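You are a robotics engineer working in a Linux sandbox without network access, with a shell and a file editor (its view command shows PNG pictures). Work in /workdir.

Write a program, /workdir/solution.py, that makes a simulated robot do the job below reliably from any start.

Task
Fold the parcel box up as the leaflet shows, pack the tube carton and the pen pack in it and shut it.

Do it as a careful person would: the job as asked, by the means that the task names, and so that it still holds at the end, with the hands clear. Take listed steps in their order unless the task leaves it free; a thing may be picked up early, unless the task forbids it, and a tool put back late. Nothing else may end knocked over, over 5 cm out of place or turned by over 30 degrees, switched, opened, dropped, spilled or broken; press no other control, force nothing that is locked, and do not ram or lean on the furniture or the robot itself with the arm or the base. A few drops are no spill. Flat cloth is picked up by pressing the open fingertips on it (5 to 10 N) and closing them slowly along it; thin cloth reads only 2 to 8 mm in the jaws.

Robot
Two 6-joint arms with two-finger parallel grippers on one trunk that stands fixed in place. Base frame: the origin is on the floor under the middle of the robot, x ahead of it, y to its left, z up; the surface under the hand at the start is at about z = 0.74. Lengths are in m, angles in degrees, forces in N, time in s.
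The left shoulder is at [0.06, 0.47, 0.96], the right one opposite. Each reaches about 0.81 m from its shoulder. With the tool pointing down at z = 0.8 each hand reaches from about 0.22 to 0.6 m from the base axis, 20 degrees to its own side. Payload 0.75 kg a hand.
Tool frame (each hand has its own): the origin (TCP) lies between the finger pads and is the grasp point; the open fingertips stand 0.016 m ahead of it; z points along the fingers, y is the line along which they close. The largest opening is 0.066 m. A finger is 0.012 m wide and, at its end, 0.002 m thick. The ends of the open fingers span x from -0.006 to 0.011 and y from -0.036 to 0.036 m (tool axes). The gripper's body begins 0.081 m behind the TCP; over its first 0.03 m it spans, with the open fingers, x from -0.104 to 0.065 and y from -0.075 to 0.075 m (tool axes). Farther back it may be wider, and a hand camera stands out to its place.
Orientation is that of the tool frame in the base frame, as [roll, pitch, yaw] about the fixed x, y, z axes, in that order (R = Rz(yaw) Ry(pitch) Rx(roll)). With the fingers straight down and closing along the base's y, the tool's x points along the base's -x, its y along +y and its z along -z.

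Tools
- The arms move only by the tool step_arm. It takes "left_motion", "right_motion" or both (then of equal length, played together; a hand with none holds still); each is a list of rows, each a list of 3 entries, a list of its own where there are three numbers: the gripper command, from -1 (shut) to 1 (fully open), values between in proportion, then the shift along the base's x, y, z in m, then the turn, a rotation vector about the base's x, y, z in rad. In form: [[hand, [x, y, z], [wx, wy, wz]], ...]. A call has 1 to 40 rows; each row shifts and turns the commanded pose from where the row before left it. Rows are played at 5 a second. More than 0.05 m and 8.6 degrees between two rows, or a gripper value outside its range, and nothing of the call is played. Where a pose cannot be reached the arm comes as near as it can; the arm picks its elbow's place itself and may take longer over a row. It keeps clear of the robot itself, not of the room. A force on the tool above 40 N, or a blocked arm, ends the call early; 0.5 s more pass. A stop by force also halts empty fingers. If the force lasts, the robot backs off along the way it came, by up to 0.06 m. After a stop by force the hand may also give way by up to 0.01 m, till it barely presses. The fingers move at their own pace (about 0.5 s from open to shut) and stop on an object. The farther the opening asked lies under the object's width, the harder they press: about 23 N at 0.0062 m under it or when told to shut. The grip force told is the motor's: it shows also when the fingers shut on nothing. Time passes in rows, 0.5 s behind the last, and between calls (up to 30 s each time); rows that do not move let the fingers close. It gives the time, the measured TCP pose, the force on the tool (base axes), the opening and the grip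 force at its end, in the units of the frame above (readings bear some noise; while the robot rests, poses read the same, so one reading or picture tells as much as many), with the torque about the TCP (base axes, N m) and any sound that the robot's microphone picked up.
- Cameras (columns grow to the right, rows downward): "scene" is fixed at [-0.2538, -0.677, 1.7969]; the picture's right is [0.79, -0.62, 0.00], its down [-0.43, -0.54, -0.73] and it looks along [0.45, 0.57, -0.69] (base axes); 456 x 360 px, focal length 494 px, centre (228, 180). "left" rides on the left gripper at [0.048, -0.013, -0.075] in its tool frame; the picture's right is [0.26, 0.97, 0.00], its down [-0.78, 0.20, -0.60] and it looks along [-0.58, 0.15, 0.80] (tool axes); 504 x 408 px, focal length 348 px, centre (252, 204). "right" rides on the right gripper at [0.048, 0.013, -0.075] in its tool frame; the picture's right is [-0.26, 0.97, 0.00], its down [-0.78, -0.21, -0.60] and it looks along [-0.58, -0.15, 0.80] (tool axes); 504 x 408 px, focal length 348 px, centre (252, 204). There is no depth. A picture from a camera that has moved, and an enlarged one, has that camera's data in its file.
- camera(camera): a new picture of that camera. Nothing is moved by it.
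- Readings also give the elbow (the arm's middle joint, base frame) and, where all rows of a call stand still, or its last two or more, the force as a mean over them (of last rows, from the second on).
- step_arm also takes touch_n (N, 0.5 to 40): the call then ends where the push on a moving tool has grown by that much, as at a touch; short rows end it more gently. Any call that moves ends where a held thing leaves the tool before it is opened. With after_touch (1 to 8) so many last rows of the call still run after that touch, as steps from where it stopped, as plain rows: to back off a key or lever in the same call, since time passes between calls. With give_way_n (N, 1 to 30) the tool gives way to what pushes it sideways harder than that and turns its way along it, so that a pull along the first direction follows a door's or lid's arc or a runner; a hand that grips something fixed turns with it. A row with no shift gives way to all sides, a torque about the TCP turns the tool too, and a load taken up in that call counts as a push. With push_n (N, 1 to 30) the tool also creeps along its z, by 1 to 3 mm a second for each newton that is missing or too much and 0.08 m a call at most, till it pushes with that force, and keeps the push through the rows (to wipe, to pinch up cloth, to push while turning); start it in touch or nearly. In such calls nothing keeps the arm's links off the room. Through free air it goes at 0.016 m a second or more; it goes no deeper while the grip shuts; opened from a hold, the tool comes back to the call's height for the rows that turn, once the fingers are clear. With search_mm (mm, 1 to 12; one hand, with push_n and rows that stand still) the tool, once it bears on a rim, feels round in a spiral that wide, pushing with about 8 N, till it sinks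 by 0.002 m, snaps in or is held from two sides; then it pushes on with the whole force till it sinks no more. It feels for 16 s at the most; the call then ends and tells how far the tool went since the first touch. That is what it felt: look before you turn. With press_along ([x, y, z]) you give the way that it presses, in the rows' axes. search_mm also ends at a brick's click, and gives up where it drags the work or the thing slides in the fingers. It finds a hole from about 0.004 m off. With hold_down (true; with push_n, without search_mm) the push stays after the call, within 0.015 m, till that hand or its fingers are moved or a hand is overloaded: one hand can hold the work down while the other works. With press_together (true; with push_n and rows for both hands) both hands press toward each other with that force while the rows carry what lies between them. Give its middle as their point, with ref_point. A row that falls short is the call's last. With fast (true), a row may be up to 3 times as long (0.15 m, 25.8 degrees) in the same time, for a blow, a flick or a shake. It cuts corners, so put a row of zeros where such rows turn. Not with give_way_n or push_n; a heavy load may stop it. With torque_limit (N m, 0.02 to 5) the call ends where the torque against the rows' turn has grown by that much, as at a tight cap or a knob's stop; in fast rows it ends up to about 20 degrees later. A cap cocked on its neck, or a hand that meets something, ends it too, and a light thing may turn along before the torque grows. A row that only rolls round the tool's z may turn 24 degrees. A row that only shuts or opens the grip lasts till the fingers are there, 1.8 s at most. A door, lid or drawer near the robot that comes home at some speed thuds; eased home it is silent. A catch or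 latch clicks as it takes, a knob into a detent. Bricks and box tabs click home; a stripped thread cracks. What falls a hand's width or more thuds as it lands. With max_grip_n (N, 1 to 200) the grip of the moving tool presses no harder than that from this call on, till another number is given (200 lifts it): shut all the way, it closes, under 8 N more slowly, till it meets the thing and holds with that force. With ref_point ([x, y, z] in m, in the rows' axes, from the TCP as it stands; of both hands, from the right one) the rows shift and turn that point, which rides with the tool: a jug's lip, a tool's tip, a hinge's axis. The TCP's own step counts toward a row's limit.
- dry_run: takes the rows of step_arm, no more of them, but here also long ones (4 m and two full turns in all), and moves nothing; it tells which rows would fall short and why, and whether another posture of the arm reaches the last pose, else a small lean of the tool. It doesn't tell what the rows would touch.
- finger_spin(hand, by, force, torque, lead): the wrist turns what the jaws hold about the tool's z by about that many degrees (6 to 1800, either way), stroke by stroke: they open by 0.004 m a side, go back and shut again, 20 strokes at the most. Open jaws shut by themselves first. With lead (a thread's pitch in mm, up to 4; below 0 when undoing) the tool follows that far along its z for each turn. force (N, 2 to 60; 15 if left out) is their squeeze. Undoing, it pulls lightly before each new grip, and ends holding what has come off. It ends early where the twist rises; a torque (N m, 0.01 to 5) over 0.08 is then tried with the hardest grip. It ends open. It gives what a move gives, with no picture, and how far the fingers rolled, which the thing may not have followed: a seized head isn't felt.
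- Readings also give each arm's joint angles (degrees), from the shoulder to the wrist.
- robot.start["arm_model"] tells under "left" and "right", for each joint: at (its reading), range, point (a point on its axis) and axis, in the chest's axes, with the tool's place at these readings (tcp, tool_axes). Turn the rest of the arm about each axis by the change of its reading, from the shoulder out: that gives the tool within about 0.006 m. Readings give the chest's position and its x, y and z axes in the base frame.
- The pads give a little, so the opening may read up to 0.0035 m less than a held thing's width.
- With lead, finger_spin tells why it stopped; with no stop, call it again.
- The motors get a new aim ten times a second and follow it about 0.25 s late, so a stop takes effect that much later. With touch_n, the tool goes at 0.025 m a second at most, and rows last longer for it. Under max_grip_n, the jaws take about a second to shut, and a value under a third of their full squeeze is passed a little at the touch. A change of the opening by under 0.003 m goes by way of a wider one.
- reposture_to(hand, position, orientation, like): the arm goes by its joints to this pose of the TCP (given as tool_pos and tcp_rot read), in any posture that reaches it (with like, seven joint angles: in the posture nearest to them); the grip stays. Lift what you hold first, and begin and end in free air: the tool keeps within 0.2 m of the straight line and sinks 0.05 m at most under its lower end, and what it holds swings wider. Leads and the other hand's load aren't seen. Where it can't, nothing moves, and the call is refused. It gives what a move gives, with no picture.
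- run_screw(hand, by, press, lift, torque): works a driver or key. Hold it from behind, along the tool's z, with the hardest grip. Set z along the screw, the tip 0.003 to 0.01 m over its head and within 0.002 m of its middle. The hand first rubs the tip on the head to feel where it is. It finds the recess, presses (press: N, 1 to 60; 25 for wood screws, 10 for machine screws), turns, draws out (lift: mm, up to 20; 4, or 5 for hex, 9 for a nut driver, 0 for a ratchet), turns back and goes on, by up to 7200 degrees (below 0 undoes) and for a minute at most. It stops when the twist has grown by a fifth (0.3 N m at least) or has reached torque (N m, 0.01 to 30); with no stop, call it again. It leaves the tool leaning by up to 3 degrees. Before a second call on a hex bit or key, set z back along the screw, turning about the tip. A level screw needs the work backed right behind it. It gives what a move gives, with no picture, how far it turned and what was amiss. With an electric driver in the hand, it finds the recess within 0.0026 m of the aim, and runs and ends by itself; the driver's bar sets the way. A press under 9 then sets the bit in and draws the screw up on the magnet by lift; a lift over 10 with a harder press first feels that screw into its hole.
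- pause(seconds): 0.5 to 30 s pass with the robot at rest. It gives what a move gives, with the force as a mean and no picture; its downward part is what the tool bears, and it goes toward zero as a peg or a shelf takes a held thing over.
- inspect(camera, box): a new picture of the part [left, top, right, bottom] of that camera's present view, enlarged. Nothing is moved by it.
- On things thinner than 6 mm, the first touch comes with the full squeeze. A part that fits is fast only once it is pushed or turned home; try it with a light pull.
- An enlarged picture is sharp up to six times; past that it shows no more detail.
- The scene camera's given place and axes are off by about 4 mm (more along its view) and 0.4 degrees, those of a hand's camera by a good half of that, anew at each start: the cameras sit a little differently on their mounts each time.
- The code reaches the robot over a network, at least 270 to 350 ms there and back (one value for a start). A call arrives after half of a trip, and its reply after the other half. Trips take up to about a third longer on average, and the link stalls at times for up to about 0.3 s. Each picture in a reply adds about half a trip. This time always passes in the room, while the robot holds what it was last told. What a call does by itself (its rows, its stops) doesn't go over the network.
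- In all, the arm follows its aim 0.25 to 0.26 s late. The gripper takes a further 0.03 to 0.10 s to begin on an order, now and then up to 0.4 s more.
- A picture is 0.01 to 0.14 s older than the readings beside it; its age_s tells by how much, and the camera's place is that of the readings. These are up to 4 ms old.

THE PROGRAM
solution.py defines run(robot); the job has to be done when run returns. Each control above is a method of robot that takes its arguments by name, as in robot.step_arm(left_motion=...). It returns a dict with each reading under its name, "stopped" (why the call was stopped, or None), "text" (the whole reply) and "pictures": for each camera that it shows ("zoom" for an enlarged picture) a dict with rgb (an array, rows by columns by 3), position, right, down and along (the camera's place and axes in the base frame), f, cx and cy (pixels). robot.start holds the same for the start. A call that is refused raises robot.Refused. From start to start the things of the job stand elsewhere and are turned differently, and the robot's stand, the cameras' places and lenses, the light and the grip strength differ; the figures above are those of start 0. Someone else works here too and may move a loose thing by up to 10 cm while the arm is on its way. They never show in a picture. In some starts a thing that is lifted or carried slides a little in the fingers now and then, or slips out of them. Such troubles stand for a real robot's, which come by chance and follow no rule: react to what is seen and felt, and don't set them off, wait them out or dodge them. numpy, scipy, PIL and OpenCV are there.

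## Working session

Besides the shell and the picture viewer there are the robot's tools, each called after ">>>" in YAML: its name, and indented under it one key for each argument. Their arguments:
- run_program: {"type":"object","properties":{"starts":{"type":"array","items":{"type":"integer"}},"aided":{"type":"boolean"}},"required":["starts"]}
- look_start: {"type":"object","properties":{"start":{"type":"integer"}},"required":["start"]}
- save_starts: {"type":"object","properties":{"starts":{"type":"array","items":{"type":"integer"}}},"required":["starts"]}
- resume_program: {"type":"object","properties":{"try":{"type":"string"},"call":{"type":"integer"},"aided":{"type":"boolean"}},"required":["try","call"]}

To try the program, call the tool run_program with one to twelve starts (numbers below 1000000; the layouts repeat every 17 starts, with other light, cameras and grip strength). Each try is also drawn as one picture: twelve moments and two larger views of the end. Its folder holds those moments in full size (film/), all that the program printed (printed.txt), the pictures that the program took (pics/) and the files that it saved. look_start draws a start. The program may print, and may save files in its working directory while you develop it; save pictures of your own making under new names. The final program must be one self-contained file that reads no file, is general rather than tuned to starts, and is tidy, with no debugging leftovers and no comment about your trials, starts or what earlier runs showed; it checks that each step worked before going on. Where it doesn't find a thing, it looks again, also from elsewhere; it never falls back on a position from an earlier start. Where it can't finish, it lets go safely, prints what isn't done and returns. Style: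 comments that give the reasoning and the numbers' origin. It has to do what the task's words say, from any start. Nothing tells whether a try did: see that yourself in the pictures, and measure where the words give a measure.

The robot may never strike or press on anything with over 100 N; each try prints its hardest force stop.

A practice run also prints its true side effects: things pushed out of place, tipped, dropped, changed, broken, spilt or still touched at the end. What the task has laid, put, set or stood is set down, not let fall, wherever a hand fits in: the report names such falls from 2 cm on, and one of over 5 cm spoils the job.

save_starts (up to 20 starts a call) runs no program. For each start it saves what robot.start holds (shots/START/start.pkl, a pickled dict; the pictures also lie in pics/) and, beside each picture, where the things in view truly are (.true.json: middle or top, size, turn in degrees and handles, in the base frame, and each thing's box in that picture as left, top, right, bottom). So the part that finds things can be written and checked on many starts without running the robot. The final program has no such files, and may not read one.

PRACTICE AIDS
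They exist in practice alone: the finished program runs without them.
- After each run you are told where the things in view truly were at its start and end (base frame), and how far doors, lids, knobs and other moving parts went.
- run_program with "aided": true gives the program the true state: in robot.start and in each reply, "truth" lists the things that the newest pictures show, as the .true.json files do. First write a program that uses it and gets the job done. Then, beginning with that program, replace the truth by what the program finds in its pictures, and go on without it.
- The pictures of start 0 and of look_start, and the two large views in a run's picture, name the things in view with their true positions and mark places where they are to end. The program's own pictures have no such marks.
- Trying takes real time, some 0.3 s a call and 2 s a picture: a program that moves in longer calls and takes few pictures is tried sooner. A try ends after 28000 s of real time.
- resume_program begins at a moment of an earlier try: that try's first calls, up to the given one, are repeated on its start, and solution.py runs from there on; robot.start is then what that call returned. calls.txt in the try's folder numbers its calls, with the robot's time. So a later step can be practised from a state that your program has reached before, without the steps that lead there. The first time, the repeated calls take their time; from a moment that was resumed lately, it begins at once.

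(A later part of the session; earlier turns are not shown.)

```bash
cd /workdir; cat src/sight.py; cat src/dev.py src/x1.py; cat mk2.sh; ls dev
```

```text
# ---------------------------------------------------------------------------
# Seeing
# ---------------------------------------------------------------------------

CARD_TINT = 0.22    # (red - blue) / (red + blue) of the card; the table has 0
CARD_HUE = 0.6      # (green - blue) / (red - blue) of the card; yellow has 0.8, red 0
TABLE_COLOUR, CARD_COLOUR = np.float32([0.9, 0.9, 0.9]), np.float32([0.82, 0.68, 0.49])


def sample(image, pixels):
    """The image's values at the pixels; nan outside it."""
    pixels = np.asarray(pixels, np.float32)
    values = cv2.remap(image, pixels.reshape(-1, pixels.shape[-2], 2), None, cv2.INTER_LINEAR, borderValue=math.nan)
    return values.reshape(pixels.shape[:-1] + image.shape[2:])


def camera_axes(picture):
    return Rotation.from_matrix(np.stack([picture[k] for k in ("right", "down", "along")], 1)).as_matrix()


def table_grey(views):
    """The table's colour in a camera's pictures: the commonest tint there that is nearly grey."""
    spots = grid(np.arange(0.3, 0.55, 0.005), np.arange(-0.5, 0.5, 0.005), [TABLE])
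    rgb = np.vstack([sample(view.rgb * view.arm.grey * view.open[..., None], view.project(spots)) for view in views])
    rgb = rgb[rgb.min(1) > 0]
    tint = np.log(rgb[:, 0] / rgb[:, 2])
    counts, bounds = np.histogram(tint, 25, (-0.25, 0.25))
    grey = np.median(rgb[np.abs(tint - bounds[counts.argmax()] - 0.01) < 0.03], 0)
    return grey / grey.mean()


def grid(xs, ys, zs):
    return np.stack(np.meshgrid(xs, ys, zs), -1).reshape(-1, 3)


class View:
    """A picture of a hand camera: where it was taken, what is card in it and what the hands hide."""

    def __init__(self, arm, picture, edge):
        self.arm, self.q, self.picture = arm, arm.q.copy(), picture
        self.read_p, self.read_R = np.array(picture["position"]), camera_axes(picture)
        self.f, self.centre = picture["f"], np.array([picture["cx"], picture["cy"]]) - 0.5
        self.develop(edge)

    def develop(self, edge):
        rgb = cv2.GaussianBlur((self.picture["rgb"] / self.arm.grey).astype(np.float32), (0, 0), 0.7)
        # The exposure changes; table and card are about equally light and fill most of a picture.
        self.rgb = rgb / np.float32(np.percentile(rgb.mean(2), 75))
        red, green, blue = cv2.split(self.rgb)
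        self.light = (red + green + blue) / 3
        self.tint = (red - blue) / np.maximum(red + blue, 1.1) / CARD_TINT
        # The hands are black: under half as light as the table, and not tinted like shaded card.
        dark = ((self.light < 0.5) & (self.tint < 0.35)).astype(np.uint8)
        hidden = cv2.dilate(cv2.morphologyEx(dark, cv2.MORPH_OPEN, np.ones((7, 7), np.uint8)), np.ones((7, 7), np.uint8))
        self.open = np.where(hidden, np.nan, 1).astype(np.float32)
        card = (np.abs(self.tint - 1.3) < 0.9) & (np.abs(green - blue - CARD_HUE * (red - blue)) < 0.17 * (red - blue))
        self.vote = np.where(hidden, 0, 2 * card - 1).astype(np.float32)    # card 1, hidden 0, anything else -1
        self.tint *= self.open
        # Cut edges are dark and standing panels shaded: that shows them against the card behind them.
        contrast = cv2.morphologyEx(self.light, cv2.MORPH_GRADIENT, np.ones((5, 5), np.uint8))
        self.contrast = np.clip(contrast / 0.3, 0, 1) * self.open
        # The floor may have the card's colour: beyond the table's edge, that counts for nothing.
        p, R = self.pose()
        rows, columns = np.indices(card.shape)
        rays = np.dstack([(np.dstack([columns, rows]) - self.centre) / self.f, np.ones(card.shape)]) @ R.T
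        self.vote[card & ((edge - p[0]) * -rays[..., 2] > (p[2] - TABLE) * rays[..., 0])] = 0

    def pose(self, errors=None):
        """The camera's true position and axes, given the arm's six joint offsets and six mounting errors."""
        errors = np.r_[self.arm.offsets, self.arm.mount] if errors is None else errors
        p0, R0 = forward(self.arm.name, self.q)
        p1, R1 = forward(self.arm.name, self.q + errors[:6])
        R = R1 @ R0.T @ self.read_R
        return p1 + R1 @ R0.T @ (self.read_p - p0) + R @ errors[6:9], R @ turn(errors[9:])

    def project(self, points, pose=None):
        p, R = pose or self.pose()
        ahead = (points - p) @ R
        return self.centre + self.f * ahead[..., :2] / np.maximum(ahead[..., 2:], 0.005)

    def outline(self, faces, pose):
        """Which pixels a body made of these polygons covers."""
        mask = np.zeros(self.light.shape, np.uint8)
        for face in faces:
            cv2.fillPoly(mask, [np.clip(self.project(face, pose) * 8, -4e4, 4e4).round().astype(np.int32)], 1, shift=3)
        return mask.astype(np.float32)


class Slab:
    """A flat prism: a panel of the box, or a pack. Lengths in mm."""

    def __init__(self, outline, heights, spacing=5.0):
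        self.corners = np.array([np.c_[outline, np.zeros(len(outline)) + z] for z in heights])
        sides = np.roll(self.corners, -1, 1) - self.corners
        lengths = np.linalg.norm(sides[0], axis=1)
        # Samples along the edges of both faces, each a pair of points 1 mm apart.
        self.edges = np.stack([self.corners[:, i, None] + sides[:, i, None] * ((k + 0.5) / count + np.c_[[0, 1]] / length)
                               for i, length in enumerate(lengths)
                               for count in [int(length / spacing + 0.2)] for k in range(count)], 1)
        self.cut = np.zeros(self.edges.shape[1], bool)

    def depth_of(self, points):
        """How far points lie inside the outline."""
        outline = self.corners[0, :, :2].astype(np.float32)
        return np.array([cv2.pointPolygonTest(outline, (float(u), float(v)), True) for u, v in points[:, :2]])


SLABS = {name: Slab(panel[3], (0, CARD)) for name, panel in PANELS.items()}
for _slab in SLABS.values():
    _slab.cut = np.all([other.depth_of(_slab.edges[0, :, 0]) < -0.3 for other in SLABS.values() if other is not _slab], 0)


class Body:
    """Slabs placed in the base frame, given as (slab, R, t): a slab's point X is at R X + t."""

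    def __init__(self, parts):
        self.parts = parts
        # Indexed by the face (lower or upper), the sample, and its two points.
        self.edges = np.concatenate([slab.edges @ R.T + t for slab, R, t in parts], 1)
        self.cut = np.concatenate([slab.cut for slab, _, _ in parts])

    @classmethod
    def of(cls, box, panels=PANELS):
        origin, axes = box.at(0, 0, 0), box.axes / 1000
        return cls([(SLABS[name], axes @ R, origin + axes @ t) for name in panels for R, t in [box.frame(name)]])

    def faces(self):
        for slab, R, t in self.parts:
            low, high = slab.corners @ R.T + t
            yield from [low, high] + [np.array([low[i - 1], low[i], high[i], high[i - 1]]) for i in range(len(low))]


def find_edges(view, pose, body, feature, reach):
    """Match the samples on a body's outline to where `feature` falls from 1 to 0 in the picture.

    Gives the samples' indices, their outward normals in the picture and where
    along these the edge lies (nan where none was found), in pixels.
    """
    pixels = view.project(body.edges, pose)
    at, way = pixels[:, :, 0], pixels[:, :, 1] - pixels[:, :, 0]
    normal = way[..., ::-1] * [1, -1] / (np.linalg.norm(way, axis=-1, keepdims=True) + 1e-9)
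    mask = view.outline(body.faces(), pose)
    left, right = sample(mask, at + 1.5 * normal), sample(mask, at - 1.5 * normal)
    normal *= np.sign(right - left)[..., None]
    clear = np.isfinite(sample(feature, at + 3 * normal) + sample(feature, at - 3 * normal))
    outer = (np.abs(left - right) > 0.9) & clear & (sample(mask, at + 5 * normal) == 0)
    index = np.flatnonzero(outer.any(0))
    face = outer[:, index].argmax(0)
    normal = normal[face, index]
    # Where a dark cut edge is in sight, the card's colour ends halfway across it.
    lower, upper = body.edges[:, index, 0]
    which = np.array([face, np.where(body.cut[index], ((pose[0] - upper) * (upper - lower)).sum(1) > 0, face)]), index
    if not len(index):
        return which, normal, np.zeros(0)
    at = at[which].mean(0)
    steps = np.arange(-reach - 2, reach + 2.1, 0.5)
    line = at[:, None] + normal[:, None] * steps[:, None]
    values = np.clip(sample(feature, line), -0.2, 1.2)
    fall = np.nan_to_num(values[:, :-6] - values[:, 6:])
    best = (np.minimum(fall, 0.6) + 0.2 * fall) * np.exp(-0.7 * (steps[3:-3] / reach) ** 2)
    rows, best = np.arange(len(index))[:, None], best.argmax(1)[:, None]
    near = np.clip(best + np.arange(-4, 5), 0, fall.shape[1] - 1)
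    weights = np.maximum(fall[rows, near], 0) ** 3 + 1e-9
    found = (weights * steps[3:-3][near]).sum(1) / weights.sum(1)
    return which, normal, np.where(fall[rows, best][:, 0] > 0.35, (at * normal).sum(1) + found, np.nan)


class Fit:
    """Moves a model till its outline lies on the edges in the pictures.

    `model(x)` gives a Body and the camera pose for each view; x starts at zero
    and is held there by its standard deviations `spread`.
    """

    def __init__(self, views, features, model, spread, reaches=(24, 24, 16, 10, 6, 4, 3)):
        self.x, prior = np.zeros(len(spread)), np.diag(1 / np.square(spread))
        for reach in reaches:
            body, poses = model(self.x)
            matches = [find_edges(view, pose, body, feature, reach) for view, pose, feature in zip(views, poses, features)]

            def misses(x):
                body, poses = model(x)
                points = body.edges[:, :, 0]
                return np.concatenate([(view.project(points[which].mean(0), pose) * normal).sum(1) - found
                                       for view, pose, (which, normal, found) in zip(views, poses, matches)])

            miss, start = misses(self.x), self.x
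            slope = np.stack([misses(self.x + step) - miss for step in np.diag(spread) * 1e-3], 1) / spread * 1e3
            slope, first, scale = slope[~np.isnan(miss)], miss[~np.isnan(miss)], max(reach / 4, 0.8)
            for _ in range(8):
                left = first + slope @ (self.x - start)
                # Neighbouring samples err alike, so each counts as a ninth.
                weight = 1 / (1 + (left / scale) ** 2) ** 2 / (3 * scale) ** 2
                self.information = slope.T @ (slope * weight[:, None])
                self.x = self.x - np.linalg.solve(self.information + prior, slope.T @ (weight * left) + prior @ self.x)
        self.doubt = np.sqrt(np.diag(np.linalg.inv(self.information + prior)))
        self.matched = int((np.abs(left) < 1.5).sum())
        self.share = self.matched / max(len(miss), 1)


def search(views, box, places):
    """Of the given (x, y, heading), those where the box covers card and has bare table round it, best first."""
    body, origin, axes = Body.of(box), box.at(0, 0, 0), box.axes
    spots = grid(np.arange(-120, 121, 24), np.arange(-300, 181, 24), [CARD / 2])
    inside = (np.vstack([spots[slab.depth_of(spots) > 0] @ R.T + t for slab, R, t in body.parts]) - origin) @ axes
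    shadow = np.zeros((200, 200), np.uint8)       # the footprint, at 5 mm a pixel
    for face in body.faces():
        cv2.fillPoly(shadow, [(((face - origin) @ axes)[:, :2] * 200 + 100).astype(np.int32)], 1)
    rim = max(cv2.findContours(cv2.dilate(shadow, np.ones((7, 7), np.uint8)), cv2.RETR_EXTERNAL, cv2.CHAIN_APPROX_NONE)[0], key=len)[::4, 0]
    points = np.vstack([inside, np.c_[(rim - 100) / 200, np.zeros(len(rim))]]).astype(np.float32)
    weights = np.r_[np.full(len(inside), 1 / len(inside)), np.full(len(rim), -1 / len(rim))]
    maps = [cv2.blur(view.vote, (9, 9)) for view in views]
    scores = np.zeros(len(places))
    for heading in np.unique(places[:, 2]):
        rows = places[:, 2] == heading
        there = (points @ Box(0, 0, heading).axes.T)[None] + np.c_[places[rows, :2], np.full(rows.sum(), TABLE)][:, None]
        for view, image in zip(views, maps):
            scores[rows] += np.nan_to_num(sample(image, view.project(there))) @ weights
    return places[np.argsort(-scores)]


def from_above(view, xs, ys, height):
    """The picture laid on a level plane `height` above the table: rows along x, columns along y."""
    spots = np.stack(np.meshgrid(xs, ys, [TABLE + height], indexing="ij"), -1)[:, :, 0]
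    pixels = view.project(spots)
    return sample(view.rgb, pixels), sample(view.open, pixels)


def lines_across(views, xs, ys):
    """For each x, how strongly the colour changes there all along y: high at the table's edge."""
    changes = []
    for view in views:
        rgb = from_above(view, xs, ys, 0)[0]
        changes.append(np.abs(np.roll(rgb, 2, 0) - np.roll(rgb, -2, 0)).sum(2))
    changes = np.hstack(changes)
    changes[[0, 1, -2, -1]] = np.nan
    return np.array([np.median(row[np.isfinite(row)]) if np.isfinite(row).sum() > 40 else 0 for row in changes])


class Pack:
    """A thing to be packed: its size in mm, its print, and where it was seen last.

    The print is a list of rectangles (x0, x1, y0, y1) with their colour relative to the table's.
    """

    def __init__(self, name, size, colour, patches):
        self.name, self.size = name, np.array(size) / 1000
        self.patches = [((-size[0] / 2, size[0] / 2, -size[1] / 2, size[1] / 2), colour)] + patches
        self.centre, self.yaw = None, None

    def corners(self):
        return grid([-0.5, 0.5], [-0.5, 0.5], [0]) * self.size @ rot_z(self.yaw).T + np.r_[self.centre, TABLE]

    def painted(self, yaw, step, ground=TABLE_COLOUR):
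        """The pack from above on a plain ground, at `step` metres a pixel, and a mask of it with 10 mm of the ground."""
        half = round((np.linalg.norm(self.size[:2]) / 2 + 0.01) / step)
        across = np.arange(-half, half + 1) * step * 1000
        x = across[:, None] * math.cos(yaw) + across * math.sin(yaw)
        y = across * math.cos(yaw) - across[:, None] * math.sin(yaw)
        image = np.full(x.shape + (3,), ground, np.float32)
        for (x0, x1, y0, y1), colour in self.patches:
            depth = np.minimum(np.minimum(x - x0, x1 - x), np.minimum(y - y0, y1 - y))
            image += np.clip(depth / max(step * 1000, 1.5) + 0.5, 0, 1)[..., None] * (colour - image)
        return image, np.float32((np.abs(x) < 500 * self.size[0] + 10) & (np.abs(y) < 500 * self.size[1] + 10))

    def match(self, views, centre, reach, yaws, step, in_box):
        """The best match of the print within `reach` (x, y) of `centre`: its score up to 1, place and yaw."""
        floor, ground = (CARD / 1000, CARD_COLOUR) if in_box else (0, TABLE_COLOUR)
        rim = len(self.painted(0, step)[0]) // 2
        xs, ys = (middle + step * np.arange(-n - rim, n + rim + 1) for middle, n in zip(centre, (np.array(reach) / step).astype(int)))
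        layers = [from_above(view, xs, ys, floor + self.size[2]) for view in views]
        seen = sum(np.nan_to_num(clear) for _, clear in layers)
        image = (sum(np.nan_to_num(rgb * clear[..., None]) for rgb, clear in layers) + 0.01 * ground) / (seen[..., None] + 0.01)
        # Shadows and glare change the lightness, so the hues count twice as much.
        weigh = np.float32(np.eye(3) - 1 / 6)
        # A faint grain keeps blank parts from matching anything.
        image = np.float32(image @ weigh + 0.02 * (np.indices(seen.shape).sum(0) % 2)[..., None])
        best = (-1, centre, 0)
        for yaw in yaws:
            template, mask = self.painted(yaw, step, ground)
            scores = cv2.matchTemplate(image, template @ weigh, cv2.TM_CCOEFF_NORMED, mask=mask)
            i, j = np.unravel_index(scores.argmax(), scores.shape)
            best = max(best, (scores[i, j], np.array([xs[i + rim], ys[j + rim]]), yaw), key=lambda each: each[0])
        return best

    def find(self, views, centre, reach, in_box=False):
        """Look for the pack in the pictures, and note where it lies if it is there."""
        _, centre, yaw = self.match(views, centre, reach, np.radians(np.arange(0, 360, 8)), 0.003, in_box)
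        self.score, centre, yaw = self.match(views, centre, (0.008, 0.008), yaw + np.radians(np.arange(-8, 9)), 0.0008, in_box)
        found = self.score > 0.46       # other things score up to 0.4, a pack under glare from 0.5 on
        if found:
            self.centre, self.yaw = centre, yaw
        return found


def packs():
    """The tube carton and the pen pack, with their prints as the cameras show them."""
    yellow, red, blue = (1.3, 1.2, 0.2), (1.2, 0.3, 0.28), (0.3, 0.38, 1.05)
    return [Pack("tube carton", (85, 55, 19), (1.3, 1.3, 1.3),
                 [((-35.5, -13.5, -22, -8), yellow), ((-11, 11, -22, -8), red), ((13.5, 35.5, -22, -8), blue)]),
            Pack("pen pack", (142, 40, 18), red,
                 [((17, 64, 6.5, 13), (0.3, 0.25, 0.25)), ((17, 64, -3.2, 3.2), yellow), ((17, 64, -13, -6.5), (0.55, 0.6, 1.2)),
                  ((-62, -7, 0, 8), (1.25, 0.75, 0.7)), ((-62, 5, -12, -8), (1.22, 0.55, 0.5))])]
import pickle,builtins,traceback
NOTES=[]
def print(*a): NOTES.append(' '.join(map(str,a)))
np.set_printoptions(precision=1,suppress=True,linewidth=200)
HIDE=set(); LOG=[]; KNOWN={}
SH_={'near side':'NS','far side':'FS','near front ear':'NFE','far front ear':'FFE','near back ear':'NBE','far back ear':'FBE','front':'FW','top':'WT','inner':'IW','back':'BW','lid':'LID','near wing':'NW','far wing':'FaW','flap':'FL'}
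def truth_box(reply,box=None):
    T={t['name']:t for t in reply.get('truth') or []}
    if 'parcel box' in T:
        t=T['parcel box']; place=[*t['centre'][:2],math.radians(t['yaw']-90)]
        if box is None: box=Box(*place)
        box.place=np.array(place)
    far,near=('left','right') if box.flip>0 else ('right','left')
    M={'front wall':'front','wall top':'top','inner wall':'inner','back wall':'back','lid':'lid','lid flap':'flap'}
    for a,b in((far,'far'),(near,'near')): M.update({a+' side':b+' side',a+' front ear':b+' front ear',a+' back ear':b+' back ear',a+' lid wing':b+' wing'})
    for k,n in M.items():
        if 'parcel box '+k in T: box.angle[n]=T['parcel box '+k]['now']
    return box
def state(box): return ' '.join(f"{SH_[n]}={a:.0f}" for n,a in box.angle.items() if not abs(a)<=1.5 and SH_[n] not in HIDE)+f" @{box.place[0]:.3f},{box.place[1]:.3f},{math.degrees(box.place[2]):.0f}"
class Spy:
    def __init__(s,robot): s.robot=robot; s.start=robot.start; s.Refused=robot.Refused; s.last=robot.start; s.n=0; s.tag=''; s.rig=None
    def __getattr__(s,k):
        f=getattr(s.robot,k)
        def g(**kw):
            r=f(**kw); s.n+=1
            if 'time' in r and 'left_tool_pos' in r: s.last=r
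            e=dict(call=k,n=s.n,tag=s.tag,read={a:b for a,b in s.last.items() if a not in('pictures','truth')},truth=r.get('truth'),text=r['text'][:600])
            if getattr(s,'rig',None): e['cmd']={a.name:(a.sent_p.copy(),a.sent_R.copy(),a.drag.copy(),a.push.copy()) for a in s.rig.arms.values()}
            if k in('camera','inspect'): e.update(cam=kw['camera'],pic=list(r['pictures'].values())[0])
            if 'click' in r['text'] or 'thud' in r['text'] or 'crack' in r['text']:
                i=max(r['text'].find(w) for w in('click','thud','crack')); print('SOUND',s.n,r['text'][max(0,i-40):i+40].replace('\n',' '))
            if r.get('stopped'): print('STOPPED',s.n,r['stopped'][:90])
            for t in r.get('truth') or []: KNOWN[t['name']]=t
            LOG.append(e); return r
        return g
def save(): pickle.dump(LOG,open('log.pkl','wb')); open('notes.txt','w').write('\n'.join(NOTES)+'\n')
def tell(job,tag,*arms):
    if getattr(job,'quiet',0): return
    b=job.box.copy(); b.angle={n:(np.nan if a>1.5 else 0) for n,a in b.angle.items()}; b=truth_box(job.rig.reply,b)
    print(job.rig.robot.n,tag,state(b),*[f"{a.name[0]} {b.local(a.tip())} F{a.force@b.axes} w{a.width*1e3:.1f}" for a in arms])


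class DevJob(Job):
    shift=None
    def tell(s,tag,*a): tell(s,tag,*a)
    def true(s): 
        t=truth_box({'truth':list(KNOWN.values())},s.box.copy()); t.place[2]=(t.place[2]+np.pi)%(2*np.pi)-np.pi; return t
    def seen(s,fit,least):
        rig=s.rig; t=s.true(); b=fit.box
        LOG.append(dict(call='look',tag=s.stage,truth=None,guess=(s.box.place.copy(),dict(s.box.angle)),true=(t.place.copy(),dict(t.angle)),fit=(b.place.copy(),dict(b.angle)),edge=s.eyes.edge,cal={n:(a.offsets,a.mount,a.grey) for n,a in rig.arms.items()}))
        bad={SH_[n]:round(b.angle[n]) for n in b.angle if n in least or (abs(b.angle[n]-t.angle[n])>7 and n not in('top','inner'))}
        print(f"== {rig.robot.n} t={rig.reply['time']:.0f} {s.stage}:",state(t),'moved',(b.place-s.box.place)*[1e3,1e3,57.3],'err',(b.place-t.place)*[1e3,1e3,57.3],f"sh {fit.share:.2f}",bad)
    def spotted(s,pack,centre):
        t=KNOWN.get(pack.name,{}); print(s.rig.robot.n,'glance',pack.name,f"{pack.score:.2f}",(pack.centre-centre)*1e3,'true',t.get('centre'),t.get('yaw'),'err',(pack.centre-t.get('centre',[0,0])[:2])*1e3)
    def viewpoints(s):
        s.rig.robot.tag=s.stage
        yield from super().viewpoints()
    def look(s,*a,**k):
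        try: return super().look(*a,**k)
        finally: s.rig.robot.tag=''
def run(robot):
    spy=Spy(robot); rig=Rig(spy); spy.rig=rig; J=DevJob(rig); end='ALL DONE'
    try:
        for name,step in J.steps():
            J.stage=name; step()
            if name=='finding the things': print('edge',J.eyes.edge)
    except Exception as e: print(traceback.format_exc()); end=f'FAILED in {name}: {e}'
    try:
        J.let_go() if end!='ALL DONE' else 0
        J.park(); rig.pause(10); rig.picture('scene'); print('END',state(J.true()))
    except Exception: print(traceback.format_exc())
    save(); builtins.print(end,'|',NOTES[-1][-200:])
#!/bin/bash
cd /workdir/src; cat $(for f in "$@"; do echo $f.py; done) > ../solution.py; cd ..; python3 -m py_compile solution.py
c1.py
c2.py
c3.py
col.py
design.py
e1.py
e10.py
e11.py
e12.py
e2.py
e3.py
e4.py
e5.py
e6.py
e7.py
e8.py
e9.py
ed.py
f1.py
fr.py
fz.py
i1.py
i2.py
kin.py
kin2.py
l1.py
l2.py
l3.py
l4.py
l5.py
l6.py
l7.py
l8.py
lg.py
lib0.py
lib1.py
lk.py
mont.py
mot.py
off.py
rect.py
rp.py
t.py
top.py
vis.py
x1.py
z.py
```

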